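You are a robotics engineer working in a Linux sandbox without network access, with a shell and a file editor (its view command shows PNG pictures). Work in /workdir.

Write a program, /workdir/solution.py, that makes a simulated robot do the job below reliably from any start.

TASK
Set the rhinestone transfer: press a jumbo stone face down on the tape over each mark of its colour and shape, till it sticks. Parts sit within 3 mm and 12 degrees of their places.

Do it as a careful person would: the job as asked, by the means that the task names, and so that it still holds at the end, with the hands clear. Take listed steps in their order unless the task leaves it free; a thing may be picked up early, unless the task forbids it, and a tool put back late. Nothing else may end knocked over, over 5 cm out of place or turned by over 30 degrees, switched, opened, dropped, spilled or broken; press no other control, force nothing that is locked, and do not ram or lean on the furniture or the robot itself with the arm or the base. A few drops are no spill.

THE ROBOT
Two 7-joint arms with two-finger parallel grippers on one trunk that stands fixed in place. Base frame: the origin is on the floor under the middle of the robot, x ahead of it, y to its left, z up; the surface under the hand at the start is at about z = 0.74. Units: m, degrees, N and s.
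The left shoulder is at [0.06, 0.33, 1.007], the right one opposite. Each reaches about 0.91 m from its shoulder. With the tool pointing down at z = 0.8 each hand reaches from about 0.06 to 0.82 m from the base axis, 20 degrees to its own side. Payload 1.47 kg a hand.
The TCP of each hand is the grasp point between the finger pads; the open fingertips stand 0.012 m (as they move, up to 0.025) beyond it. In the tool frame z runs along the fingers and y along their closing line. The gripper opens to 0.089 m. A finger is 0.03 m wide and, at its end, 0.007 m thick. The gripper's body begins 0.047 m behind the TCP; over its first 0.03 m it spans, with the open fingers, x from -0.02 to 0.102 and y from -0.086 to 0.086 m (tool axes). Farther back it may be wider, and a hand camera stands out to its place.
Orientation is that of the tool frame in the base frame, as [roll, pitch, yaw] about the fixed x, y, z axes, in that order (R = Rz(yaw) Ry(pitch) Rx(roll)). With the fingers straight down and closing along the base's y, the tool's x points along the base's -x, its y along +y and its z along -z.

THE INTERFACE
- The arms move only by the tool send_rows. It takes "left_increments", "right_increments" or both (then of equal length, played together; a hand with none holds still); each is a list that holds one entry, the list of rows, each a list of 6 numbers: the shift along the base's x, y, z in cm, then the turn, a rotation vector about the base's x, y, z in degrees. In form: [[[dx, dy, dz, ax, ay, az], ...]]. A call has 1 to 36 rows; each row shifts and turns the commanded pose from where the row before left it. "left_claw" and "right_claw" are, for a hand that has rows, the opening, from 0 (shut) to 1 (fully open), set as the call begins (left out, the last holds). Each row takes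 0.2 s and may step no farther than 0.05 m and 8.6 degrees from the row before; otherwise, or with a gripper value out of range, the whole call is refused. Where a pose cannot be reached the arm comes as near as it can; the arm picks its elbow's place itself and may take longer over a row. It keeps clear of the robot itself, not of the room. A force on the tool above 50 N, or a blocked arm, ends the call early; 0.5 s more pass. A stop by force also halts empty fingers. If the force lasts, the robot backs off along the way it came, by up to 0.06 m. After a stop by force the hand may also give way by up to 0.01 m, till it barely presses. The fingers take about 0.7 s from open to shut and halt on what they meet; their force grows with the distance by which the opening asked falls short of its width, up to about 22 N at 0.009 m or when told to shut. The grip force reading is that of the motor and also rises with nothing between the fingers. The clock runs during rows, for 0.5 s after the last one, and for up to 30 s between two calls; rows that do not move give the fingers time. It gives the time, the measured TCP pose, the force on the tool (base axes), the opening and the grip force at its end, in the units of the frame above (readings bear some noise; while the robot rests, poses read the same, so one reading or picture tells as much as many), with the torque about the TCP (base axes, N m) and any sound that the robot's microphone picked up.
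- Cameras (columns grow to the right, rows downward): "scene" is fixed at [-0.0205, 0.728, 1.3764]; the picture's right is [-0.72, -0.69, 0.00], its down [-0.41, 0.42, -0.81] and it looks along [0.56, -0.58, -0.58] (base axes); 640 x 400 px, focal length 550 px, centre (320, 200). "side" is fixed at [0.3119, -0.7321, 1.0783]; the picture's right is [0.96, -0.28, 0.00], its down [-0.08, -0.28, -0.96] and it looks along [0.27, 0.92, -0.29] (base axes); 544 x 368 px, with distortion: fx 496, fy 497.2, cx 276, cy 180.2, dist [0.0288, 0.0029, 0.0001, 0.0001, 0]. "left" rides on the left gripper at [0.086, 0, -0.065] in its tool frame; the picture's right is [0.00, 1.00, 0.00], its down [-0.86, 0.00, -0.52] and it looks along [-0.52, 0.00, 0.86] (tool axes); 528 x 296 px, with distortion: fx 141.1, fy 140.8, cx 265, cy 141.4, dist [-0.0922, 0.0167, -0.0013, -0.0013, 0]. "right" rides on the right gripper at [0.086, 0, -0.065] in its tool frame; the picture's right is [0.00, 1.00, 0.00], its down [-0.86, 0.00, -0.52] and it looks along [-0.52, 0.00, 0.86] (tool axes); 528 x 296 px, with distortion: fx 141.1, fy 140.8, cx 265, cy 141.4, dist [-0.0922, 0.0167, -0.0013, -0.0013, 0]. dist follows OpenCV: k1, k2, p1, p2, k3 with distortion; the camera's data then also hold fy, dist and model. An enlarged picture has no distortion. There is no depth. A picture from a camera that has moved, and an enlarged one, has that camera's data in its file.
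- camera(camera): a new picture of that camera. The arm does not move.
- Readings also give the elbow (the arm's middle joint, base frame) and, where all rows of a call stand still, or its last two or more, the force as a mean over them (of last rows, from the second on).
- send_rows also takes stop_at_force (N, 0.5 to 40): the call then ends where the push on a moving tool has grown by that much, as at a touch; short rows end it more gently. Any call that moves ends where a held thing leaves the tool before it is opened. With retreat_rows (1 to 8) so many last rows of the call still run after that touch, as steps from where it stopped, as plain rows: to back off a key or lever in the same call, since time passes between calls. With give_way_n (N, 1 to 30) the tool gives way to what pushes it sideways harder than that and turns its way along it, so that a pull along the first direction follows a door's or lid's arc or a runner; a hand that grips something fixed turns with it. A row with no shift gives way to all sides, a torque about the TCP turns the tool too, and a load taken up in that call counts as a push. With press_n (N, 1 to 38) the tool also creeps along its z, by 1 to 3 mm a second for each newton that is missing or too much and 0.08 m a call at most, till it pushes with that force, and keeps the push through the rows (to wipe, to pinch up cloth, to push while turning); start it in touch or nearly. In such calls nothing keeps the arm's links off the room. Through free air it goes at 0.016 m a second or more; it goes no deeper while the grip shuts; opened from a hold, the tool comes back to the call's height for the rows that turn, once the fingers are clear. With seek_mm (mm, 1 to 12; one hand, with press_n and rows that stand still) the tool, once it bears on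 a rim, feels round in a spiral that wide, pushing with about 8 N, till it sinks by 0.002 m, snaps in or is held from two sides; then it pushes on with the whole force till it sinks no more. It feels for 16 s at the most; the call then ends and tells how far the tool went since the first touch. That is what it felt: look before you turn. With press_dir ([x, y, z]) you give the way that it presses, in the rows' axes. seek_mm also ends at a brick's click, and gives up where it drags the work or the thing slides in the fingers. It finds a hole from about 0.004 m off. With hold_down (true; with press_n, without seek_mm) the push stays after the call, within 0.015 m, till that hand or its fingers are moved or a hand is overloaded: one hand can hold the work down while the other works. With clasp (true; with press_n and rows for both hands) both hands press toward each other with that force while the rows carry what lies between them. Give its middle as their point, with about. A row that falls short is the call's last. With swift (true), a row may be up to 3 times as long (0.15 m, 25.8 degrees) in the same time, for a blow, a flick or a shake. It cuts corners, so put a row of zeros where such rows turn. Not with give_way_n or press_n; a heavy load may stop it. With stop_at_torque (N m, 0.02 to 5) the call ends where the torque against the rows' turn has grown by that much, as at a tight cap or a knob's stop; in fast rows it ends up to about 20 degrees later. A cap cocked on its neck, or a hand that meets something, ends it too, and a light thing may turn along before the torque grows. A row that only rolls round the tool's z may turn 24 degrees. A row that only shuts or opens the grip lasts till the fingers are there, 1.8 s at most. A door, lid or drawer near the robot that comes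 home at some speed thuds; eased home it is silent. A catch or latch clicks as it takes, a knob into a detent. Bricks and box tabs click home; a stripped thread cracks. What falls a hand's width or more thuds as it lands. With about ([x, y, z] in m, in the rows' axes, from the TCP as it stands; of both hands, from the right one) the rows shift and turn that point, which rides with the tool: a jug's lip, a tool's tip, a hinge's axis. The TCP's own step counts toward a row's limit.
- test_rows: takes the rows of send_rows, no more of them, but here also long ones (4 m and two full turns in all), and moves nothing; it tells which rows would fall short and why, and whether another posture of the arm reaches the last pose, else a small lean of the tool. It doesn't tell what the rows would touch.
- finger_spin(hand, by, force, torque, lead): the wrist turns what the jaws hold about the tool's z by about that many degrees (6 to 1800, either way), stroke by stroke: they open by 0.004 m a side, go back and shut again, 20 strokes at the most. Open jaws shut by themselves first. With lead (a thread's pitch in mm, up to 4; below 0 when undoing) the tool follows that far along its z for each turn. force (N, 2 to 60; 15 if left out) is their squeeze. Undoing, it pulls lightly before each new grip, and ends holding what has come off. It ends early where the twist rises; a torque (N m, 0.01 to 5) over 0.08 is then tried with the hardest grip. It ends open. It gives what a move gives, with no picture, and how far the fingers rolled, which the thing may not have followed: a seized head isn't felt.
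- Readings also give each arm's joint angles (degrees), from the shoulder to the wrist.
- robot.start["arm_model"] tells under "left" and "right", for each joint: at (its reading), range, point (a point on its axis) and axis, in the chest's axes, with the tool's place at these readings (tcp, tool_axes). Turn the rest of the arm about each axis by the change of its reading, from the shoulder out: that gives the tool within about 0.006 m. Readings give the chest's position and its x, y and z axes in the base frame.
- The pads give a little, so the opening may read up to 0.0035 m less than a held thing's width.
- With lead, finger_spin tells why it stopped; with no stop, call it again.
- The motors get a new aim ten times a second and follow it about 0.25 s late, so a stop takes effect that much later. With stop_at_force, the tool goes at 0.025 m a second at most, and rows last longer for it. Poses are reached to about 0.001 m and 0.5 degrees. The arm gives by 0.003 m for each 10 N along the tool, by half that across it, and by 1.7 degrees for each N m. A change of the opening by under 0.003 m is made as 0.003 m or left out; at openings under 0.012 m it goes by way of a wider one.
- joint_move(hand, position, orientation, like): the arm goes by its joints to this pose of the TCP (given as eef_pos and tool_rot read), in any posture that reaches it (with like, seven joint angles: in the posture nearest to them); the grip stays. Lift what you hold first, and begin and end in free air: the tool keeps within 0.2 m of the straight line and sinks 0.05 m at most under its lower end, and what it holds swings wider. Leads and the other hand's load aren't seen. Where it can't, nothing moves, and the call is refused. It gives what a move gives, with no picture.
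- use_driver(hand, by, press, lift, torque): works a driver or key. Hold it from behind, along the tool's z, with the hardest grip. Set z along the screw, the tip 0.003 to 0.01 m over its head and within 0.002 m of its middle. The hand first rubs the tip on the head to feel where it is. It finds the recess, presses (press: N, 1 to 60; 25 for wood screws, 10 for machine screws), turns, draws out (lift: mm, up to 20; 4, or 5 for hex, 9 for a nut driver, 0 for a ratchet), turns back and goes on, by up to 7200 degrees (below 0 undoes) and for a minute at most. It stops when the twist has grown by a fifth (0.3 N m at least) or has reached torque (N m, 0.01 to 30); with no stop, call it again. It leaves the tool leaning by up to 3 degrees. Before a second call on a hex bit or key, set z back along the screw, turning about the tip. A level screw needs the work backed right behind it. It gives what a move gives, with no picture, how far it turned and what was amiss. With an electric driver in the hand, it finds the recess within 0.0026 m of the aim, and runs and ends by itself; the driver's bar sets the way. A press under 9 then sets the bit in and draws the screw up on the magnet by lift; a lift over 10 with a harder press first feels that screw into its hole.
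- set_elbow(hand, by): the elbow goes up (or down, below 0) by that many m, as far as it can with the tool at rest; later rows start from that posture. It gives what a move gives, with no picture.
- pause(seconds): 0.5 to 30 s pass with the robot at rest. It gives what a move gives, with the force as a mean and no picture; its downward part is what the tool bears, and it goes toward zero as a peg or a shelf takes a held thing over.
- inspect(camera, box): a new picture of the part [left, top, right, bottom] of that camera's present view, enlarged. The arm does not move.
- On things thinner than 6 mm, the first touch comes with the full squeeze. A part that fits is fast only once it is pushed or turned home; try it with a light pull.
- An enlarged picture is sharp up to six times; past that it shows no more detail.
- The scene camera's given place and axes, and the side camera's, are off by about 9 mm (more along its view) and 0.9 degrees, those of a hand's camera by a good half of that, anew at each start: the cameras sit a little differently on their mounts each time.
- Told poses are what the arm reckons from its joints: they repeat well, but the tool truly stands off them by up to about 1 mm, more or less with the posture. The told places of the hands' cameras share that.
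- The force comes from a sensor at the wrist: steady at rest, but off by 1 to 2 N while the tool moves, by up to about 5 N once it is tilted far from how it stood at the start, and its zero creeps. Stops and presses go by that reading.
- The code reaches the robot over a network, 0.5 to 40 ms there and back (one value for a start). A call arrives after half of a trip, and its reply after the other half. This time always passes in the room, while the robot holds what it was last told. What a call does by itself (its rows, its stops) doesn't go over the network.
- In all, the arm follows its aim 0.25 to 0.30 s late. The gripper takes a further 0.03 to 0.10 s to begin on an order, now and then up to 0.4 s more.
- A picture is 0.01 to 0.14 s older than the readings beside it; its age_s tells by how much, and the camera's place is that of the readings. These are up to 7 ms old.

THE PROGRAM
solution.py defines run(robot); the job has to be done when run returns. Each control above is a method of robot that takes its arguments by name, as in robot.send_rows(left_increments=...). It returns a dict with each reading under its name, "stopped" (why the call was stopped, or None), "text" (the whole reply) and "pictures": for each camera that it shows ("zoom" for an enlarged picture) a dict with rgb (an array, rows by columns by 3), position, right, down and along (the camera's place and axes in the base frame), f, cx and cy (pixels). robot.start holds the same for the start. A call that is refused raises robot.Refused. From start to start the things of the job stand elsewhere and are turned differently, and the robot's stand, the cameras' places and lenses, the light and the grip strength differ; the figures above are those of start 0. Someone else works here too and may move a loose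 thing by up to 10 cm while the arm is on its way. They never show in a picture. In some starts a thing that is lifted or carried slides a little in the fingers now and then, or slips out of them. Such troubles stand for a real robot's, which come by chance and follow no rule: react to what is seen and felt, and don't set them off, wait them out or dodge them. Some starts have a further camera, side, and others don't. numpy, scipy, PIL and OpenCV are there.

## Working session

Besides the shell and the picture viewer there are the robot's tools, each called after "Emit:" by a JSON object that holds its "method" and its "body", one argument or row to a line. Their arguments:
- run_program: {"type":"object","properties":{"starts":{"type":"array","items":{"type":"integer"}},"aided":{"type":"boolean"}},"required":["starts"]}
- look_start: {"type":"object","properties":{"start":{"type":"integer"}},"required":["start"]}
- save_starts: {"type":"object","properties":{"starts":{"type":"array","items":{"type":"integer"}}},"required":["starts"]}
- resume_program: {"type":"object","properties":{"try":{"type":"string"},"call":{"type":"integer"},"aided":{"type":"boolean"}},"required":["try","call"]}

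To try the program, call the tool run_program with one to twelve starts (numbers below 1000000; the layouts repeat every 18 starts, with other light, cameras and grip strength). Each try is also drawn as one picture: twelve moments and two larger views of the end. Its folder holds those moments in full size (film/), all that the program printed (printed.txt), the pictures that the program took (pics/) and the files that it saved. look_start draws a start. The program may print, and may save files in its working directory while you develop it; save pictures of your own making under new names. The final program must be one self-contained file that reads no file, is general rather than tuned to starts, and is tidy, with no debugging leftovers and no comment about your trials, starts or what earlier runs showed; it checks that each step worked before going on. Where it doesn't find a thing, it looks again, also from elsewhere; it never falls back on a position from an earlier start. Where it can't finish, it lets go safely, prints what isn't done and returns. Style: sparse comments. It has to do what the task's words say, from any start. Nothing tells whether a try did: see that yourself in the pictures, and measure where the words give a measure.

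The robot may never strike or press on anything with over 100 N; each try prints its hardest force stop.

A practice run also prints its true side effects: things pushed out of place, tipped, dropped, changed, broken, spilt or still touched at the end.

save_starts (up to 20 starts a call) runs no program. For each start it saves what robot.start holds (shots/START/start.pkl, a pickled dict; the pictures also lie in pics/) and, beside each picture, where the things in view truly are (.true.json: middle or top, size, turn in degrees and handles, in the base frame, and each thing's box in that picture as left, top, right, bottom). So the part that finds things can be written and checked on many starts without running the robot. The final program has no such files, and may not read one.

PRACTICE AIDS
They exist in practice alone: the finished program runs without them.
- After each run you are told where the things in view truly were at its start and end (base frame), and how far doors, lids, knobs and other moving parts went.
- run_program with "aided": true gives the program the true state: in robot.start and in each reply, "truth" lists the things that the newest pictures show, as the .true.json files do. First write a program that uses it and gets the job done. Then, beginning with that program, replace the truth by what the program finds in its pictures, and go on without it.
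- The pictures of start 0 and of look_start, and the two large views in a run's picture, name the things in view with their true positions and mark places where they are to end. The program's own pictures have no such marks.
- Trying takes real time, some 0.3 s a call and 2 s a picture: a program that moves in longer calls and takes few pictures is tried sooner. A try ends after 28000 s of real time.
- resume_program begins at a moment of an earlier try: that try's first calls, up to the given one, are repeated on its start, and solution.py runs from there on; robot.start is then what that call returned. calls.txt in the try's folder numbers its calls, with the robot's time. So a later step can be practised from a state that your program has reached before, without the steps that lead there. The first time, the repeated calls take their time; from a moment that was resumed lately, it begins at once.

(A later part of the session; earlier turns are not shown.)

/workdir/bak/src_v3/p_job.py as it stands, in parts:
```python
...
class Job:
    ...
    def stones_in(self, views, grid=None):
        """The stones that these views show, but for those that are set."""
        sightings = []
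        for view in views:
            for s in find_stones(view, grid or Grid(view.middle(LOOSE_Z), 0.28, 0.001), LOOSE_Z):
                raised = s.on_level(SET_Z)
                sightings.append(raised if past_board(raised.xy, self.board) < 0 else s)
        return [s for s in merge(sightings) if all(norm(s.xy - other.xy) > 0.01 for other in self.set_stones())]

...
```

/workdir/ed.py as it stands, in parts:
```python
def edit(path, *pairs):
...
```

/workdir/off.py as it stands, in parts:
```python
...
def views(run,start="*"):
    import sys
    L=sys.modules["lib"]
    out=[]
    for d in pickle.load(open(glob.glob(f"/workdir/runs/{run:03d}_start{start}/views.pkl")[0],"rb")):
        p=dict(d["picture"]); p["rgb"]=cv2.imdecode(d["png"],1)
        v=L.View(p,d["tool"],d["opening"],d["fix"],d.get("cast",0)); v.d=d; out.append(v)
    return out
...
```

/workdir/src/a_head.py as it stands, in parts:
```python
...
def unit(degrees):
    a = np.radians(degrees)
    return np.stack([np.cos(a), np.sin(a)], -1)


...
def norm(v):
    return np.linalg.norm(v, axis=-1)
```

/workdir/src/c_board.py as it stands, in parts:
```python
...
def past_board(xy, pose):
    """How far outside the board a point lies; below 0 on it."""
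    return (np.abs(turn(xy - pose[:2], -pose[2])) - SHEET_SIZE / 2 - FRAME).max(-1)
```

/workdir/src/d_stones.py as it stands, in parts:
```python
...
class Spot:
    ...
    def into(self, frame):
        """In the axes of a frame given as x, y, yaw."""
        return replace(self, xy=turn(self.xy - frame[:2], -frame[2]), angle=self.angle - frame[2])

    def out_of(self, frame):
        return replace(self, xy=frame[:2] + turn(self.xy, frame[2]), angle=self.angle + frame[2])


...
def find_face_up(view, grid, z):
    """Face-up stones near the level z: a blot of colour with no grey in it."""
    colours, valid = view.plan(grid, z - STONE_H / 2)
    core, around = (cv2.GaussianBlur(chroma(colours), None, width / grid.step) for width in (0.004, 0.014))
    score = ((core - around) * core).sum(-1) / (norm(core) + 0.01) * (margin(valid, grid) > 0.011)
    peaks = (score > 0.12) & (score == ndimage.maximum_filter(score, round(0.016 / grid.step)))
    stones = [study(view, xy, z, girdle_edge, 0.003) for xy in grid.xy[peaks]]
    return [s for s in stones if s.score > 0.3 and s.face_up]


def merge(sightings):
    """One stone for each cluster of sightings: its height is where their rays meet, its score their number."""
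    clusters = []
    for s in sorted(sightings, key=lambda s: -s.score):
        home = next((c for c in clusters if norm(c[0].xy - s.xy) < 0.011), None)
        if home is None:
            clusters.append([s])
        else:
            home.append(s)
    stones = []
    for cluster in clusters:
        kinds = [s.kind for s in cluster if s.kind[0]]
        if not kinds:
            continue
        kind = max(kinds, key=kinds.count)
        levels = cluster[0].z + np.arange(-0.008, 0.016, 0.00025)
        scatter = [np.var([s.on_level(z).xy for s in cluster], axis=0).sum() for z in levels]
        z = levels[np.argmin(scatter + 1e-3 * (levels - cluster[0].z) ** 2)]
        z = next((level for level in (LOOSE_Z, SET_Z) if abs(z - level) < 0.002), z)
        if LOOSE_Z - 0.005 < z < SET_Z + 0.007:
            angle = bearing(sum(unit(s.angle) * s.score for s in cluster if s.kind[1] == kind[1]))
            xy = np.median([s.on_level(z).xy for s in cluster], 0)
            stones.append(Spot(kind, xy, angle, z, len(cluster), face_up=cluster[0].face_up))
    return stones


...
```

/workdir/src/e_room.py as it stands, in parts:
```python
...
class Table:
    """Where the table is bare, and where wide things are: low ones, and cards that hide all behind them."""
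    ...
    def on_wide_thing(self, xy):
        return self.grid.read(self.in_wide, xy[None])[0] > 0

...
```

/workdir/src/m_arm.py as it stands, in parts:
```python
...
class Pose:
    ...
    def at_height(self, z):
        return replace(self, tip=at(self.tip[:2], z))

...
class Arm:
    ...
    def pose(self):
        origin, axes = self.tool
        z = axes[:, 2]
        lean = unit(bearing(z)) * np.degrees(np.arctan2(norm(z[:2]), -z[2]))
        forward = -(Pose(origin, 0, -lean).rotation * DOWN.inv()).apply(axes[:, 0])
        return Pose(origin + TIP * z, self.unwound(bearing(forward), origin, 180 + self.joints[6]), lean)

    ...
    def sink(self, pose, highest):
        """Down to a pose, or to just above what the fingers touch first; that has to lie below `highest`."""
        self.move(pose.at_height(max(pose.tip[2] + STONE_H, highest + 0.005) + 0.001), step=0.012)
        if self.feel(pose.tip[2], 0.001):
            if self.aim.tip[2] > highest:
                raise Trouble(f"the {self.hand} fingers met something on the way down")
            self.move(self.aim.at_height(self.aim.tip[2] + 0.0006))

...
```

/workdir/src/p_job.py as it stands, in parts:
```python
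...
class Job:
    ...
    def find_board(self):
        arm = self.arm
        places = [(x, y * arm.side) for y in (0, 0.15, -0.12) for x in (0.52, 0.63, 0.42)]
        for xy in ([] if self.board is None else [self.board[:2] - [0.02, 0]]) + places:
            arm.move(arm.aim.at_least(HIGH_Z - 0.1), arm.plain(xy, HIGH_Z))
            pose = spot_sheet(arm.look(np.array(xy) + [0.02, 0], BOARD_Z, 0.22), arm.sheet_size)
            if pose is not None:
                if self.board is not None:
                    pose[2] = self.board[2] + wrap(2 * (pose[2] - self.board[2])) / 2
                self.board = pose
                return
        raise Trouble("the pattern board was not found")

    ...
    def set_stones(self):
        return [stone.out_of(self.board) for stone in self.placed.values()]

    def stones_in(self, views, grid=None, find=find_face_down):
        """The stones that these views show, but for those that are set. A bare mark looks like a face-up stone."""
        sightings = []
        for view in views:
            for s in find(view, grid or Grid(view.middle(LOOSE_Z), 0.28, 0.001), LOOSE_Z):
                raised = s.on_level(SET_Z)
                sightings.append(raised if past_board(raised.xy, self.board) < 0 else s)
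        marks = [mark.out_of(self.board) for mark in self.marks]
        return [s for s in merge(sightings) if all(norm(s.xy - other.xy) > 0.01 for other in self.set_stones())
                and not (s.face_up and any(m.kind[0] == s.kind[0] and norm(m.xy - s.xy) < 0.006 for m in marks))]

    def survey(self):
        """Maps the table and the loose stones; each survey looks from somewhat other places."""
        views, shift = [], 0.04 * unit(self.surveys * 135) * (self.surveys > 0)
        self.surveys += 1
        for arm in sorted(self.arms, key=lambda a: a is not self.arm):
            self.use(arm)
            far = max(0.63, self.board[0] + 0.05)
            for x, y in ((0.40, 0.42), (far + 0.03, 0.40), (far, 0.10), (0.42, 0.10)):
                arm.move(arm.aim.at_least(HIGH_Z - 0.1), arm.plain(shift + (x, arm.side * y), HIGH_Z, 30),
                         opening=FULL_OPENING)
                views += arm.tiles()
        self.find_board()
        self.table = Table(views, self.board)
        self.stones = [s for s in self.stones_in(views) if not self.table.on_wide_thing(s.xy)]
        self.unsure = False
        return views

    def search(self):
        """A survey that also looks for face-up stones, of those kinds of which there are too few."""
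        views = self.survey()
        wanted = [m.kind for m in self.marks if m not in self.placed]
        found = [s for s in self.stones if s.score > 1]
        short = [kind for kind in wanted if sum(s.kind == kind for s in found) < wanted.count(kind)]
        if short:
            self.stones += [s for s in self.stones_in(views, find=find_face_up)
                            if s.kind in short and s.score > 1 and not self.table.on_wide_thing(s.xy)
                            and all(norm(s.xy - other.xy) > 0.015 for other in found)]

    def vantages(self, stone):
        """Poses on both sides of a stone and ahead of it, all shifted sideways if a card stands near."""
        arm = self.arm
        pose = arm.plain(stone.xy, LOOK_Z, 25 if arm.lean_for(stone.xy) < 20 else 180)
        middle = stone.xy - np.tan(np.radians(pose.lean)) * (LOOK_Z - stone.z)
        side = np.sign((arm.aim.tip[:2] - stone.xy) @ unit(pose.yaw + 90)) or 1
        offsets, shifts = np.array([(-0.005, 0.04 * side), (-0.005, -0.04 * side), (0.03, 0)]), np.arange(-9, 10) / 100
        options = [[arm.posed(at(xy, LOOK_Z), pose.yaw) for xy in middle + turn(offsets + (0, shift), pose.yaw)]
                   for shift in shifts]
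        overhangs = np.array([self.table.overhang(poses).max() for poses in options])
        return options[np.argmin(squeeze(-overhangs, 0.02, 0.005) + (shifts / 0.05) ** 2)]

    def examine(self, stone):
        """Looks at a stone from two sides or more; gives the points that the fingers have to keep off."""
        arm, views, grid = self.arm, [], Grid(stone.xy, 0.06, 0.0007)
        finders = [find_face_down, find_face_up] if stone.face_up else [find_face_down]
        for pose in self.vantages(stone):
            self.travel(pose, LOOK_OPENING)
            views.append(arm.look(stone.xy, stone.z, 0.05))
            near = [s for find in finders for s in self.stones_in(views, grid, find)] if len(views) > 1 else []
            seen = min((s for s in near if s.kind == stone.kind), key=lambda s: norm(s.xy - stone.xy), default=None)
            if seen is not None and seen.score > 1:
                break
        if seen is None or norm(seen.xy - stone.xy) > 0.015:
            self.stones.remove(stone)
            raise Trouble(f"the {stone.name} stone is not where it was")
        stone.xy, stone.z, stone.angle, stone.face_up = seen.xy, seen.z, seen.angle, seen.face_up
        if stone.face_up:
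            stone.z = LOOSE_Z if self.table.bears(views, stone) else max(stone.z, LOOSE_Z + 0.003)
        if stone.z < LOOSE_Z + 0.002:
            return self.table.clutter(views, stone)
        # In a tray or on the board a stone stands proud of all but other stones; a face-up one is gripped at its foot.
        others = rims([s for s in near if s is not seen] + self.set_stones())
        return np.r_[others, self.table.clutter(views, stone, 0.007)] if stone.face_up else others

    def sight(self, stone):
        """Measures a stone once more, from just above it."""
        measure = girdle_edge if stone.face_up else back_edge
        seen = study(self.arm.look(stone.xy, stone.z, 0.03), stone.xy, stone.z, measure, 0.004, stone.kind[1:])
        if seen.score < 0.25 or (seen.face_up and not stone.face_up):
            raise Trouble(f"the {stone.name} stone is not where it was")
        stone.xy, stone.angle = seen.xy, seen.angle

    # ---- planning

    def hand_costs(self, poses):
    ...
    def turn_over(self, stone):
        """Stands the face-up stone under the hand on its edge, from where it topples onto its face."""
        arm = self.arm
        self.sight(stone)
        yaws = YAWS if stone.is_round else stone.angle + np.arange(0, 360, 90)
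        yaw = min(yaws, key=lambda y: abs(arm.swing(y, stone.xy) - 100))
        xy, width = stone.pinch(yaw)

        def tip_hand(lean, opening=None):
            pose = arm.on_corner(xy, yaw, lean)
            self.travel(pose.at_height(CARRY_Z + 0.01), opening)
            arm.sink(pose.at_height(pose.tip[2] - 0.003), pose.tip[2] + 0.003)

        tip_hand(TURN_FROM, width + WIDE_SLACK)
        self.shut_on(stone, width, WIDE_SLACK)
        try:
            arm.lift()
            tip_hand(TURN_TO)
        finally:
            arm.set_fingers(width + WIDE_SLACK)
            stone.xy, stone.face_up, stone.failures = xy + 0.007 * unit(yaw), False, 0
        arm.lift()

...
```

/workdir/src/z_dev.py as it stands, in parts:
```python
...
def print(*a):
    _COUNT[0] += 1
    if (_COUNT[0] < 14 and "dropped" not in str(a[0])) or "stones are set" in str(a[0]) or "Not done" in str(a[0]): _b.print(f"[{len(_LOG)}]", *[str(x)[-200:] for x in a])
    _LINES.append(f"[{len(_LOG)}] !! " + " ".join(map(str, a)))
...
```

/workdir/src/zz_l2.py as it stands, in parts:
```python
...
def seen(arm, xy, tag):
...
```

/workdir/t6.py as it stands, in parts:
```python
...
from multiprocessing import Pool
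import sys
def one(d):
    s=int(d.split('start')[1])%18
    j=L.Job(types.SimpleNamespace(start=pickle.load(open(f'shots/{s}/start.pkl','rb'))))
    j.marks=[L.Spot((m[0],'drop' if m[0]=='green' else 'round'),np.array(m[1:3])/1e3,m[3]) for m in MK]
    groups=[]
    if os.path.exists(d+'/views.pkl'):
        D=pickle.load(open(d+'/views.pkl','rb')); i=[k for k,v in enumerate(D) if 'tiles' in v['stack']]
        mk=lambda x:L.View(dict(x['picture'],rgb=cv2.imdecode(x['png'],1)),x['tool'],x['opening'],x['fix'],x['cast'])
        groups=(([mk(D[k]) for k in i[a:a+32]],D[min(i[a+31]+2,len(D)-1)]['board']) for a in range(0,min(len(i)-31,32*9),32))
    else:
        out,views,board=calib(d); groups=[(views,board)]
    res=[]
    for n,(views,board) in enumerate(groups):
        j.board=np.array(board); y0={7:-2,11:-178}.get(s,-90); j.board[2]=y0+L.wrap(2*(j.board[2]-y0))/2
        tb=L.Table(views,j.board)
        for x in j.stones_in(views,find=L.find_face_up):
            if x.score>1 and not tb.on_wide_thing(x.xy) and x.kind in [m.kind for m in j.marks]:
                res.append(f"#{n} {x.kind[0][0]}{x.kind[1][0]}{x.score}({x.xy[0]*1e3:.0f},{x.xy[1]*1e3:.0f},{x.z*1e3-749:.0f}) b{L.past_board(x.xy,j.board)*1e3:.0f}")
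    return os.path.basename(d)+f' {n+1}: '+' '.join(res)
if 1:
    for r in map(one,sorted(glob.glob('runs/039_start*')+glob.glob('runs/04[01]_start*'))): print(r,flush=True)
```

Emit:
{"method": "resume_program", "body": {
  "try": "045_start14",
  "call": 880,
  "aided": true
}}

```text
start 14: the program ran to its end; ended at 1131 s after 0 calls; force stops 1, the hardest at 50 N; side effects: none; picture: runs/048_start14/film.png
truly, at the start (base frame, m): pattern board middle [0.565, -0.065, 0.746], turned -90.0 degrees; jumbo orange stone middle [0.719, -0.325, 0.744], turned 140.0 degrees; jumbo orange stone middle [0.565, -0.356, 0.748], turned -8.0 degrees; jumbo orange stone middle [0.715, -0.214, 0.744], turned -100.0 degrees; jumbo orange stone middle [0.449, -0.267, 0.744], turned -75.0 degrees; jumbo orange stone middle [0.702, -0.09, 0.744], turned -84.0 degrees; jumbo orange stone middle [0.698, -0.27, 0.744], turned 54.0 degrees; jumbo orange stone middle [0.703, -0.036, 0.744], turned 27.0 degrees; jumbo orange stone middle [0.748, -0.382, 0.744], turned 7.0 degrees; jumbo blue stone middle [0.361, 0.013, 0.744], turned 93.0 degrees; jumbo blue stone middle [0.564, 0.085, 0.744], turned 64.0 degrees; jumbo blue stone middle [0.389, 0.07, 0.744], turned -75.0 degrees; jumbo blue stone middle [0.586, 0.157, 0.748], turned -108.0 degrees; jumbo blue stone middle [0.347, 0.168, 0.744], turned -59.0 degrees; jumbo blue stone middle [0.479, 0.151, 0.744], turned 99.0 degrees; jumbo blue stone middle [0.743, 0.209, 0.744], turned 178.0 degrees
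truly, at the end (base frame, m): pattern board middle [0.565, -0.065, 0.746], turned -90.0 degrees; jumbo orange stone middle [0.529, -0.141, 0.756], turned 161.0 degrees; jumbo orange stone middle [0.372, -0.064, 0.744], turned -75.0 degrees; jumbo orange stone middle [0.584, -0.141, 0.756], turned -92.0 degrees; jumbo orange stone middle [0.572, -0.087, 0.756], turned -146.0 degrees; jumbo orange stone middle [0.611, -0.14, 0.756], turned -82.0 degrees; jumbo orange stone middle [0.556, -0.141, 0.756], turned 58.0 degrees; jumbo orange stone middle [0.61, -0.113, 0.757], turned -70.0 degrees; jumbo orange stone middle [0.573, -0.114, 0.756], turned -56.0 degrees; jumbo blue stone middle [0.526, 0.01, 0.756], turned -47.0 degrees; jumbo blue stone middle [0.604, 0.002, 0.756], turned -169.0 degrees; jumbo blue stone middle [0.556, -0.048, 0.756], turned -56.0 degrees; jumbo blue stone middle [0.575, 0.004, 0.756], turned -34.0 degrees; jumbo blue stone middle [0.545, -0.007, 0.756], turned 44.0 degrees; jumbo blue stone middle [0.529, -0.048, 0.756], turned 102.0 degrees; jumbo blue stone middle [0.61, -0.021, 0.756], turned -90.0 degrees
None 1130.8
```

Emit:
{"method": "resume_program", "body": {
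  "try": "045_start14",
  "call": 422,
  "aided": true
}}

```text
start 14: the program ran to its end; ended at 531 s after 0 calls; force stops 1, the hardest at 50 N; side effects: none; picture: runs/049_start14/film.png
truly, at the start (base frame, m): pattern board middle [0.565, -0.065, 0.746], turned -90.0 degrees; jumbo orange stone middle [0.719, -0.325, 0.744], turned 140.0 degrees; jumbo orange stone middle [0.565, -0.356, 0.748], turned -8.0 degrees; jumbo orange stone middle [0.715, -0.214, 0.744], turned -100.0 degrees; jumbo orange stone middle [0.449, -0.267, 0.744], turned -75.0 degrees; jumbo orange stone middle [0.702, -0.09, 0.744], turned -84.0 degrees; jumbo orange stone middle [0.698, -0.27, 0.744], turned 54.0 degrees; jumbo orange stone middle [0.703, -0.036, 0.744], turned 27.0 degrees; jumbo orange stone middle [0.748, -0.382, 0.744], turned 7.0 degrees; jumbo blue stone middle [0.361, 0.013, 0.744], turned 93.0 degrees; jumbo blue stone middle [0.564, 0.085, 0.744], turned 64.0 degrees; jumbo blue stone middle [0.389, 0.07, 0.744], turned -75.0 degrees; jumbo blue stone middle [0.586, 0.157, 0.748], turned -108.0 degrees; jumbo blue stone middle [0.347, 0.168, 0.744], turned -59.0 degrees; jumbo blue stone middle [0.479, 0.151, 0.744], turned 99.0 degrees; jumbo blue stone middle [0.743, 0.209, 0.744], turned 178.0 degrees
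truly, at the end (base frame, m): pattern board middle [0.565, -0.065, 0.746], turned -90.0 degrees; jumbo orange stone middle [0.719, -0.325, 0.744], turned 140.0 degrees; jumbo orange stone middle [0.565, -0.356, 0.748], turned -8.0 degrees; jumbo orange stone middle [0.715, -0.214, 0.744], turned -100.0 degrees; jumbo orange stone middle [0.449, -0.267, 0.744], turned -75.0 degrees; jumbo orange stone middle [0.702, -0.09, 0.744], turned -84.0 degrees; jumbo orange stone middle [0.698, -0.27, 0.744], turned 54.0 degrees; jumbo orange stone middle [0.703, -0.036, 0.744], turned 27.0 degrees; jumbo orange stone middle [0.748, -0.382, 0.744], turned 7.0 degrees; jumbo blue stone middle [0.595, 0.075, 0.744], turned -69.0 degrees; jumbo blue stone middle [0.604, 0.002, 0.756], turned -169.0 degrees; jumbo blue stone middle [0.556, -0.048, 0.756], turned -56.0 degrees; jumbo blue stone middle [0.575, 0.004, 0.756], turned -34.0 degrees; jumbo blue stone middle [0.417, 0.009, 0.744], turned 37.0 degrees; jumbo blue stone middle [0.529, -0.048, 0.756], turned 102.0 degrees; jumbo blue stone middle [0.61, -0.022, 0.756], turned -90.0 degrees
None 531.4
```

Emit:
{"method": "resume_program", "body": {
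  "try": "045_start14",
  "call": 398,
  "aided": true
}}

```text
start 14: the program ran to its end; ended at 487 s after 0 calls; force stops 1, the hardest at 50 N; side effects: tr blue is still touched; picture: runs/050_start14/film.png
truly, at the start (base frame, m): pattern board middle [0.565, -0.065, 0.746], turned -90.0 degrees; jumbo orange stone middle [0.719, -0.325, 0.744], turned 140.0 degrees; jumbo orange stone middle [0.565, -0.356, 0.748], turned -8.0 degrees; jumbo orange stone middle [0.715, -0.214, 0.744], turned -100.0 degrees; jumbo orange stone middle [0.449, -0.267, 0.744], turned -75.0 degrees; jumbo orange stone middle [0.702, -0.09, 0.744], turned -84.0 degrees; jumbo orange stone middle [0.698, -0.27, 0.744], turned 54.0 degrees; jumbo orange stone middle [0.703, -0.036, 0.744], turned 27.0 degrees; jumbo orange stone middle [0.748, -0.382, 0.744], turned 7.0 degrees; jumbo blue stone middle [0.361, 0.013, 0.744], turned 93.0 degrees; jumbo blue stone middle [0.564, 0.085, 0.744], turned 64.0 degrees; jumbo blue stone middle [0.389, 0.07, 0.744], turned -75.0 degrees; jumbo blue stone middle [0.586, 0.157, 0.748], turned -108.0 degrees; jumbo blue stone middle [0.347, 0.168, 0.744], turned -59.0 degrees; jumbo blue stone middle [0.479, 0.151, 0.744], turned 99.0 degrees; jumbo blue stone middle [0.743, 0.209, 0.744], turned 178.0 degrees
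truly, at the end (base frame, m): pattern board middle [0.565, -0.065, 0.746], turned -90.0 degrees; jumbo orange stone middle [0.719, -0.325, 0.744], turned 140.0 degrees; jumbo orange stone middle [0.565, -0.356, 0.748], turned -8.0 degrees; jumbo orange stone middle [0.715, -0.214, 0.744], turned -100.0 degrees; jumbo orange stone middle [0.449, -0.267, 0.744], turned -75.0 degrees; jumbo orange stone middle [0.702, -0.09, 0.744], turned -84.0 degrees; jumbo orange stone middle [0.698, -0.27, 0.744], turned 54.0 degrees; jumbo orange stone middle [0.703, -0.036, 0.744], turned 27.0 degrees; jumbo orange stone middle [0.748, -0.382, 0.744], turned 7.0 degrees; jumbo blue stone middle [0.595, 0.075, 0.744], turned -69.0 degrees; jumbo blue stone middle [0.604, 0.002, 0.756], turned -169.0 degrees; jumbo blue stone middle [0.556, -0.048, 0.756], turned -56.0 degrees; jumbo blue stone middle [0.575, 0.004, 0.756], turned -34.0 degrees; jumbo blue stone middle [0.543, 0.073, 0.745], turned 44.0 degrees; jumbo blue stone middle [0.529, -0.048, 0.756], turned 102.0 degrees; jumbo blue stone middle [0.61, -0.022, 0.756], turned -90.0 degrees
None 487.2
```

Emit:
{"method": "resume_program", "body": {
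  "try": "045_start14",
  "call": 395,
  "aided": true
}}

```text
start 14: the program ran to its end; ended at 484 s after 0 calls; force stops 1, the hardest at 50 N; side effects: none; picture: runs/051_start14/film.png
truly, at the start (base frame, m): pattern board middle [0.565, -0.065, 0.746], turned -90.0 degrees; jumbo orange stone middle [0.719, -0.325, 0.744], turned 140.0 degrees; jumbo orange stone middle [0.565, -0.356, 0.748], turned -8.0 degrees; jumbo orange stone middle [0.715, -0.214, 0.744], turned -100.0 degrees; jumbo orange stone middle [0.449, -0.267, 0.744], turned -75.0 degrees; jumbo orange stone middle [0.702, -0.09, 0.744], turned -84.0 degrees; jumbo orange stone middle [0.698, -0.27, 0.744], turned 54.0 degrees; jumbo orange stone middle [0.703, -0.036, 0.744], turned 27.0 degrees; jumbo orange stone middle [0.748, -0.382, 0.744], turned 7.0 degrees; jumbo blue stone middle [0.361, 0.013, 0.744], turned 93.0 degrees; jumbo blue stone middle [0.564, 0.085, 0.744], turned 64.0 degrees; jumbo blue stone middle [0.389, 0.07, 0.744], turned -75.0 degrees; jumbo blue stone middle [0.586, 0.157, 0.748], turned -108.0 degrees; jumbo blue stone middle [0.347, 0.168, 0.744], turned -59.0 degrees; jumbo blue stone middle [0.479, 0.151, 0.744], turned 99.0 degrees; jumbo blue stone middle [0.743, 0.209, 0.744], turned 178.0 degrees
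truly, at the end (base frame, m): pattern board middle [0.565, -0.065, 0.746], turned -90.0 degrees; jumbo orange stone middle [0.719, -0.325, 0.744], turned 140.0 degrees; jumbo orange stone middle [0.565, -0.356, 0.748], turned -8.0 degrees; jumbo orange stone middle [0.715, -0.214, 0.744], turned -100.0 degrees; jumbo orange stone middle [0.449, -0.267, 0.744], turned -75.0 degrees; jumbo orange stone middle [0.702, -0.09, 0.744], turned -84.0 degrees; jumbo orange stone middle [0.698, -0.27, 0.744], turned 54.0 degrees; jumbo orange stone middle [0.703, -0.036, 0.744], turned 27.0 degrees; jumbo orange stone middle [0.748, -0.382, 0.744], turned 7.0 degrees; jumbo blue stone middle [0.595, 0.075, 0.744], turned -69.0 degrees; jumbo blue stone middle [0.604, 0.002, 0.756], turned -169.0 degrees; jumbo blue stone middle [0.556, -0.048, 0.756], turned -56.0 degrees; jumbo blue stone middle [0.575, 0.004, 0.756], turned -34.0 degrees; jumbo blue stone middle [0.543, 0.073, 0.744], turned 44.0 degrees; jumbo blue stone middle [0.529, -0.048, 0.756], turned 102.0 degrees; jumbo blue stone middle [0.61, -0.022, 0.756], turned -90.0 degrees
stopped in row 13 (left hand): the force on the tool changed by as much as was asked; the commanded pose now lies on the row's line, as far along as the tool got 483.7
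```

Emit:
{"method": "resume_program", "body": {
  "try": "045_start14",
  "call": 393,
  "aided": true
}}

```text
start 14: the program ran to its end; ended at 479 s after 0 calls; force stops 1, the hardest at 50 N; side effects: none; picture: runs/052_start14/film.png
truly, at the start (base frame, m): pattern board middle [0.565, -0.065, 0.746], turned -90.0 degrees; jumbo orange stone middle [0.719, -0.325, 0.744], turned 140.0 degrees; jumbo orange stone middle [0.565, -0.356, 0.748], turned -8.0 degrees; jumbo orange stone middle [0.715, -0.214, 0.744], turned -100.0 degrees; jumbo orange stone middle [0.449, -0.267, 0.744], turned -75.0 degrees; jumbo orange stone middle [0.702, -0.09, 0.744], turned -84.0 degrees; jumbo orange stone middle [0.698, -0.27, 0.744], turned 54.0 degrees; jumbo orange stone middle [0.703, -0.036, 0.744], turned 27.0 degrees; jumbo orange stone middle [0.748, -0.382, 0.744], turned 7.0 degrees; jumbo blue stone middle [0.361, 0.013, 0.744], turned 93.0 degrees; jumbo blue stone middle [0.564, 0.085, 0.744], turned 64.0 degrees; jumbo blue stone middle [0.389, 0.07, 0.744], turned -75.0 degrees; jumbo blue stone middle [0.586, 0.157, 0.748], turned -108.0 degrees; jumbo blue stone middle [0.347, 0.168, 0.744], turned -59.0 degrees; jumbo blue stone middle [0.479, 0.151, 0.744], turned 99.0 degrees; jumbo blue stone middle [0.743, 0.209, 0.744], turned 178.0 degrees
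truly, at the end (base frame, m): pattern board middle [0.565, -0.065, 0.746], turned -90.0 degrees; jumbo orange stone middle [0.719, -0.325, 0.744], turned 140.0 degrees; jumbo orange stone middle [0.565, -0.356, 0.748], turned -8.0 degrees; jumbo orange stone middle [0.715, -0.214, 0.744], turned -100.0 degrees; jumbo orange stone middle [0.449, -0.267, 0.744], turned -75.0 degrees; jumbo orange stone middle [0.702, -0.09, 0.744], turned -84.0 degrees; jumbo orange stone middle [0.698, -0.27, 0.744], turned 54.0 degrees; jumbo orange stone middle [0.703, -0.036, 0.744], turned 27.0 degrees; jumbo orange stone middle [0.748, -0.382, 0.744], turned 7.0 degrees; jumbo blue stone middle [0.595, 0.075, 0.744], turned -69.0 degrees; jumbo blue stone middle [0.604, 0.002, 0.756], turned -169.0 degrees; jumbo blue stone middle [0.556, -0.048, 0.756], turned -56.0 degrees; jumbo blue stone middle [0.575, 0.004, 0.756], turned -34.0 degrees; jumbo blue stone middle [0.543, 0.073, 0.744], turned 44.0 degrees; jumbo blue stone middle [0.529, -0.048, 0.756], turned 102.0 degrees; jumbo blue stone middle [0.61, -0.022, 0.756], turned -90.0 degrees
None 479.2
```

```bash
cd /workdir && awk -F'[][]' '$2<176' runs/045_start14/log.txt | grep -E " (take|lay|press|check) " | sed -E 's/ skew.*//; s/take l blue round/take/' | cut -c1-125; python - <<'E'
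import pickle
d='runs/045_start14'
D=pickle.load(open(d+'/views.pkl','rb'))
C=[l.split() for l in open(d+'/calls.txt')]; C=[c for c in C if len(c)>3]
idx=[i for i,c in enumerate(C) if c[3] in('inspect','camera')]
for v in range(100,175):
    if D[v]['stack'][2:4]==['sight','take']:
        a,b=idx[v],idx[v+3]
        print(v,C[a][0],' '.join(('|' if C[i][3] in ('inspect','camera') else '%.1f'%(float(C[i][1])-float(C[i-1][1]))) for i in range(a,b+1)))
E
```

```text
[47] take n=0.0 xy=[346.7, 167.8] z=749.0 yaw=348.0 ahead=0.0 direct=1.0 lean=0.0 room=20.0
[83] take r blue round n=0.0 xy=[361.3, 13.7] z=749.0 yaw=28.0 ahead=0.0 direct=1.0 lean=0.0 room=20.0
[119] take n=0.0 xy=[415.1, 119.3] z=749.0 yaw=348.0 ahead=0.0 direct=1.0 lean=0.0 room=20.0
[122] lay touched=0.0 dz=-0.3 arm=[-0.0, -0.1] miss=[-0.0, -0.1] f=0.2 yaw=-16.0 j=[15.9, 71.3] room=20.0
[122] press f=4.9 idle=-0.1 z=-0.3 xy=[0.2, -0.2] side=[-0.2, 0.9] lean=6.0
[124] check err=[-0.0, 0.2] angle=-90.0 score=0.53
[126] take n=1.0 xy=[459.1, 204.5] z=749.0 yaw=0.0 ahead=2.0 direct=1.0 lean=0.0 room=20.0
[129] lay touched=0.0 dz=-1.0 arm=[0.5, -0.0] miss=[0.5, -0.0] f=0.4 yaw=-0.0 j=[13.9, 80.8] room=6.1
[129] press f=3.8 idle=0.0 z=-0.3 xy=[0.0, -0.3] side=[-1.3, 1.0] lean=6.0
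[131] check err=[0.1, -0.5] angle=-90.1 score=0.53
[133] take n=2.0 xy=[388.3, 69.1] z=749.0 yaw=340.0 ahead=2.0 direct=1.0 lean=0.0 room=20.0
[136] lay touched=0.0 dz=-0.8 arm=[-0.1, 0.7] miss=[-0.1, 0.7] f=-0.3 yaw=-0.0 j=[13.8, 87.9] room=7.4
[136] press f=4.9 idle=0.0 z=-0.4 xy=[0.1, -0.5] side=[-2.2, 1.8] lean=6.0
[138] check err=[0.7, 0.1] angle=-90.1 score=0.53
[140] take n=3.0 xy=[478.9, 150.3] z=749.0 yaw=356.0 ahead=2.0 direct=1.0 lean=0.0 room=10.5
[143] lay touched=0.0 dz=-0.3 arm=[0.1, 0.8] miss=[0.1, 0.8] f=-0.2 yaw=0.0 j=[14.9, 94.9] room=6.4
[143] press f=3.9 idle=0.0 z=-0.4 xy=[-0.4, -0.0] side=[-1.0, 0.9] lean=6.0
[145] check err=[0.8, -0.0] angle=-90.1 score=0.52
[147] take n=4.0 xy=[608.2, 259.4] z=749.0 yaw=12.0 ahead=-6.0 direct=1.0 lean=0.0 room=8.1
[150] lay touched=0.0 dz=-1.1 arm=[0.2, -0.2] miss=[0.1, -0.2] f=-0.1 yaw=87.9 j=[-0.3, 90.3] room=6.6
[150] press f=3.8 idle=0.1 z=-0.2 xy=[0.6, -0.2] side=[-1.3, 0.8] lean=6.0
[152] check err=[-0.3, -0.1] angle=-90.0 score=0.53
[154] take n=5.0 xy=[585.6, 156.4] z=753.0 yaw=0.0 ahead=-2.0 direct=1.0 lean=0.0 room=20.0
[157] lay touched=0.0 dz=0.5 arm=[-0.3, -0.4] miss=[-0.3, -0.4] f=-0.1 yaw=72.0 j=[3.4, 92.4] room=7.6
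[157] press f=3.7 idle=0.1 z=-0.3 xy=[0.3, 0.1] side=[-1.4, 1.0] lean=6.0
[159] check err=[-0.3, 0.1] angle=-90.2 score=0.61
[161] take n=6.0 xy=[563.7, 84.3] z=749.0 yaw=28.0 ahead=8.0 direct=1.0 lean=0.0 room=1.3
[164] lay touched=0.0 dz=0.5 arm=[0.9, -0.7] miss=[0.9, -0.7] f=-0.1 yaw=156.0 j=[-11.8, 81.3] room=8.8
[164] press f=3.7 idle=-0.1 z=-0.2 xy=[0.5, -0.7] side=[-1.1, 0.9] lean=6.0
[166] check err=[-1.4, -1.4] angle=-90.1 score=0.56
[168] take n=7.0 xy=[742.3, 208.2] z=749.0 yaw=8.0 ahead=0.0 direct=1.0 lean=0.0 room=13.9
[171] lay touched=0.0 dz=-0.5 arm=[0.0, 0.4] miss=[0.0, 0.4] f=0.3 yaw=100.0 j=[-1.8, 77.4] room=2.6
[171] press f=2.9 idle=0.3 z=-0.3 xy=[0.3, -0.4] side=[0.3, -1.2] lean=6.0
[173] check err=[0.1, 0.1] angle=-90.1 score=0.59
[175] take n=8.0 xy=[542.9, 72.2] z=749.0 yaw=92.0 ahead=2.0 direct=0.0 lean=0.0 room=0.4
119 192 | 1.4 2.7 1.6 1.6 2.5 | | 1.2 4.4 1.3 1.4 1.2 2.3 1.3 1.7 1.0 1.2 |
126 217 | 1.3 2.6 1.4 1.5 2.8 | | 1.3 4.3 1.4 1.4 1.3 2.3 1.1 1.8 1.0 0.9 |
133 242 | 1.4 2.6 1.3 1.6 2.2 | | 1.2 4.4 1.2 1.3 1.4 2.4 1.2 1.7 1.0 1.2 |
140 267 | 1.4 2.5 1.4 1.6 2.3 | | 1.2 4.4 1.1 1.4 1.4 2.3 1.1 1.8 1.0 0.9 |
147 292 | 1.3 2.6 1.4 1.5 3.0 | | 1.2 4.3 1.4 1.4 1.3 2.3 1.1 1.8 1.0 0.9 |
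154 317 | 1.4 2.8 0.7 1.4 1.5 3.0 | | 1.2 4.3 1.4 1.4 1.3 2.6 1.1 1.8 1.0 0.9 |
161 343 | 1.4 2.5 1.0 1.6 4.4 | | 1.2 4.4 1.4 1.1 1.2 2.7 1.1 1.8 0.9 1.0 |
168 368 | 1.4 2.8 1.6 1.5 3.4 | | 1.2 4.4 1.3 1.2 1.1 2.9 1.1 1.7 1.0 1.0 |
```

```bash
cd /workdir && cat > solution.py <<'E'
def run(robot):
    s = robot.start
    print(s["stopped"], s["t"], s["left_eef_pos"], s["left_wrist_force"], s["left_opening"], s["left_gripper_force"])
    robot.inspect(camera="left", box=[205, 120, 325, 188])
E
```

```text
(no output)
```

Emit:
{"method": "resume_program", "body": {
  "try": "045_start14",
  "call": 346,
  "aided": true
}}

```text
start 14: the program ran to its end; ended at 412 s after 1 calls; force stops 1, the hardest at 50 N; side effects: tr blue is still touched; picture: runs/053_start14/film.png
truly, at the start (base frame, m): pattern board middle [0.565, -0.065, 0.746], turned -90.0 degrees; jumbo orange stone middle [0.719, -0.325, 0.744], turned 140.0 degrees; jumbo orange stone middle [0.565, -0.356, 0.748], turned -8.0 degrees; jumbo orange stone middle [0.715, -0.214, 0.744], turned -100.0 degrees; jumbo orange stone middle [0.449, -0.267, 0.744], turned -75.0 degrees; jumbo orange stone middle [0.702, -0.09, 0.744], turned -84.0 degrees; jumbo orange stone middle [0.698, -0.27, 0.744], turned 54.0 degrees; jumbo orange stone middle [0.703, -0.036, 0.744], turned 27.0 degrees; jumbo orange stone middle [0.748, -0.382, 0.744], turned 7.0 degrees; jumbo blue stone middle [0.361, 0.013, 0.744], turned 93.0 degrees; jumbo blue stone middle [0.564, 0.085, 0.744], turned 64.0 degrees; jumbo blue stone middle [0.389, 0.07, 0.744], turned -75.0 degrees; jumbo blue stone middle [0.586, 0.157, 0.748], turned -108.0 degrees; jumbo blue stone middle [0.347, 0.168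, 0.744], turned -59.0 degrees; jumbo blue stone middle [0.479, 0.151, 0.744], turned 99.0 degrees; jumbo blue stone middle [0.743, 0.209, 0.744], turned 178.0 degrees
truly, at the end (base frame, m): pattern board middle [0.565, -0.065, 0.746], turned -90.0 degrees; jumbo orange stone middle [0.719, -0.325, 0.744], turned 140.0 degrees; jumbo orange stone middle [0.565, -0.356, 0.748], turned -8.0 degrees; jumbo orange stone middle [0.715, -0.214, 0.744], turned -100.0 degrees; jumbo orange stone middle [0.449, -0.267, 0.744], turned -75.0 degrees; jumbo orange stone middle [0.702, -0.09, 0.744], turned -84.0 degrees; jumbo orange stone middle [0.698, -0.27, 0.744], turned 54.0 degrees; jumbo orange stone middle [0.703, -0.036, 0.744], turned 27.0 degrees; jumbo orange stone middle [0.748, -0.382, 0.744], turned 7.0 degrees; jumbo blue stone middle [0.595, 0.075, 0.744], turned -69.0 degrees; jumbo blue stone middle [0.564, 0.084, 0.745], turned 64.0 degrees; jumbo blue stone middle [0.556, -0.048, 0.756], turned -56.0 degrees; jumbo blue stone middle [0.575, 0.004, 0.756], turned -34.0 degrees; jumbo blue stone middle [0.543, 0.073, 0.744], turned 44.0 degrees; jumbo blue stone middle [0.529, -0.048, 0.756], turned 102.0 degrees; jumbo blue stone middle [0.743, 0.209, 0.744], turned 178.0 degrees
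stopped in row 2 (left hand): the force on the tool passed its limit at 50 N (the readings are from after the stop); the commanded pose is now the measured one 411.7 [0.5569, 0.0798, 0.7691] [-0.2, 0.1, 0.9] 0.0197 27.7
```

```bash
cd /workdir && python - <<'E'
import cv2,glob,pickle,numpy as np
D=pickle.load(open('runs/045_start14/views.pkl','rb'))
a=cv2.imread(glob.glob('runs/053_start14/pics/*_zoom.png')[0])
T=[cv2.imdecode(D[k]['png'],1)[...,::-1] for k in (160,161)]+[a]
cv2.imwrite('v/a1.png',np.hstack([cv2.resize(t,(420,236)) for t in T]))
E
```

```text
(no output)
```

View /workdir/v/a1.png

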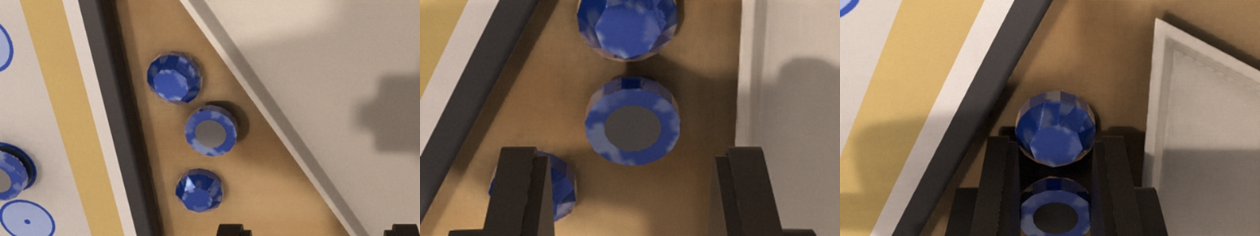

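```bash
cd /workdir && python - <<'E'
from ed import edit
edit('src/d_stones.py',
('"""Face-up stones near the level z: a blot of colour with no grey in it."""','"""Blots of colour near the level z. Where no back is found, they are stones that lie face up or aslant."""'),
('    return [s for s in stones if s.score > 0.3 and s.face_up]','    return [replace(s, face_up=True) for s in stones if s.score > 0.3]'),
('def merge(sightings):','''def apart(spot, others, distance):
    return all(norm(spot.xy - other.xy) > distance for other in others)


def merge(sightings):'''))
edit('src/m_arm.py',('pose.at_height(max(pose.tip[2] + STONE_H, highest + 0.005) + 0.001)','pose.at_height(highest + 0.01)'))
edit('src/p_job.py',
('but for those that are set. A bare mark looks like a face-up stone."""','but for those that are set."""'),
(('        marks = [mark.out_of(self.board) for mark in self.marks]\n        return [s for s in merge','    def survey(self):'),
'''        return [s for s in merge(sightings) if apart(s, self.set_stones(), 0.01)]

    def with_face_up(self, stones, views, kinds, grid=None):
        """These stones, and the face-up ones of some kinds. Face-down stones and bare marks are blots too."""
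        known = [s for s in stones if s.score > 1] + self.set_stones()
        blots = [s for s in self.stones_in(views, grid, find_face_up)
                 if s.kind in kinds and s.score > 1 and apart(s, known, 0.016) and not self.table.on_wide_thing(s.xy)
                 and apart(s.into(self.board), [m for m in self.marks if m.kind[0] == s.kind[0]], 0.006)]
        return [s for s in stones if apart(s, blots, 0.016)] + blots

'''),
(('        wanted = [m.kind for m in self.marks if m not in self.placed]\n','    def vantages'),
'''        wanted = [m.kind for m in self.marks if m not in self.placed]
        found = [s.kind for s in self.stones if s.score > 1]
        short = [kind for kind in wanted if found.count(kind) < wanted.count(kind)]
        if short:
            self.stones = self.with_face_up(self.stones, views, short)

'''),
('        finders = [find_face_down, find_face_up] if stone.face_up else [find_face_down]\n',''),
('''            near = [s for find in finders for s in self.stones_in(views, grid, find)] if len(views) > 1 else []
''','''            near = self.stones_in(views, grid) if len(views) > 1 else []
            if stone.face_up:
                near = self.with_face_up(near, views, [stone.kind], grid)
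'''),
('''        """Measures a stone once more, from just above it."""''','''        """Measures a stone once more, from just above it; tells whether it shows no back."""'''),
('''        stone.xy, stone.angle = seen.xy, seen.angle

''','''        stone.xy, stone.angle = seen.xy, seen.angle
        return seen.face_up

'''),
('''        arm = self.arm
        self.sight(stone)
        yaws = YAWS if stone.is_round else stone.angle''','''        arm = self.arm
        yaws = YAWS if stone.is_round else stone.angle'''),
('''"""Stands the face-up stone under the hand on its edge''','''"""Stands a face-up stone on its edge'''),
('stone.xy, stone.face_up, stone.failures = xy + 0.007 * unit(yaw), False, 0','stone.xy = xy + 0.007 * unit(yaw)'),
('''        if stone.face_up:
            self.turn_over(self.stones[-1])
''','''        if stone.face_up:
            moved = self.stones[-1]
            if self.sight(moved):
                self.turn_over(moved)
            moved.face_up, moved.failures = False, 0
'''))
edit('t6.py',(("        tb=L.Table","                res.append"),'''        j.table=L.Table(views,j.board); down=j.stones_in(views)
        j.placed={s:s.into(j.board) for s in down if L.past_board(s.xy,j.board)<0 and s.score>1}
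        for x in j.with_face_up(down,views,[m.kind for m in j.marks]):
            if x.face_up:
'''),("32*9),32))","32*NMAX),32*STEP))"),("import sys\n","import sys\nNMAX,STEP=int(sys.argv[1]),int(sys.argv[2])\n"),
("sorted(glob.glob('runs/039_start*')+glob.glob('runs/04[01]_start*'))","sys.argv[3:]"))
E
(timeout 560 python t6.py 16 2 runs/046_start14 runs/047_start14 > o1.txt 2>&1 &  timeout 560 python t6.py 14 2 runs/039_start11 runs/039_start14 runs/046_start8 > o2.txt 2>&1; wait); cat o1.txt o2.txt
```

```text
046_start14 8: #1 br6(537,75,2) b21 #2 br2(607,61,0) b6 #4 br5(605,62,5) b7 #6 or4(437,-24,2) b28 #6 br2(606,61,0) b7 #7 gd7(594,-217,0) b31
047_start14 6: #1 br5(539,81,3) b27 #1 br8(596,84,0) b30 #2 br9(539,81,3) b27 #3 br4(539,82,0) b28 #3 or5(485,-221,0) b35 #3 or2(421,-25,0) b43 #4 br7(539,81,2) b26 #5 br5(539,81,3) b27
039_start11 7: #1 br2(684,-19,0) b104 #3 or5(537,-104,0) b30 #4 or7(537,-105,0) b31 #6 or9(538,-105,0) b33
039_start14 7: #1 br9(600,82,0) b26 #2 br4(601,83,-4) b29 #3 br6(600,82,0) b28 #4 br7(599,81,0) b27 #5 br9(600,82,0) b28 #6 br3(599,82,2) b28
046_start8 7: #1 br7(606,173,0) b18 #3 or2(435,46,0) b30 #3 or2(441,75,0) b24 #4 gd4(448,70,2) b18 #5 gd4(446,61,7) b20 #6 gd4(459,30,6) b6
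```

```bash
cd /workdir; cat final.sh build.sh; ls src bak runs | tail -80; wc -l src/*
```

```text
#!/bin/bash
cd /workdir; cat src/[a-y]_*.py | grep -v '^ *log(' > solution.py; python3 -m py_compile solution.py; awk 'length>120{print FILENAME": "FNR}' solution.py; wc -l solution.py
#!/bin/bash
# build.sh [extra files]: concatenates the parts into solution.py
cd /workdir; cat src/[a-y]_*.py "$@" > solution.py; python3 -m py_compile solution.py
027_start7
027_start8
027_start9
028_start7
029_start7
030_start7
031_start7
032_start7
033_start7
034_start11
034_start12
034_start14
034_start15
035_start110
035_start16
036_start1008
036_start10090
036_start2017
036_start3027
036_start4036
036_start5045
036_start6054
036_start7063
036_start8072
036_start9081
037_start7
038_start20026
038_start21003
038_start22001
038_start23010
038_start24016
038_start25002
039_start11
039_start12
039_start14
040_start36011
040_start37812
040_start39613
040_start41414
040_start43215
040_start45017
041_start57602
041_start59403
041_start66607
041_start68408
041_start70209
041_start72010
042_start68408
043_start68408
044_start68408
045_start14
045_start8
046_start14
046_start8
047_start14
048_start14
049_start14
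050_start14
051_start14
052_start14
053_start14

src:
a_head.py
b_view.py
c_board.py
d_stones.py
e_room.py
m_arm.py
p_job.py
z_dev.py
zz_amp.py
zz_drop.py
zz_drop2.py
zz_hand.py
zz_kick.py
zz_l2.py
zz_lab0.py
zz_lab1.py
zz_x.py
   58 src/a_head.py
   88 src/b_view.py
   91 src/c_board.py
  210 src/d_stones.py
  112 src/e_room.py
  225 src/m_arm.py
  582 src/p_job.py
   54 src/z_dev.py
    3 src/zz_amp.py
   18 src/zz_drop.py
   34 src/zz_drop2.py
   15 src/zz_hand.py
   36 src/zz_kick.py
   56 src/zz_l2.py
    4 src/zz_lab0.py
   67 src/zz_lab1.py
   69 src/zz_x.py
 1722 total
```

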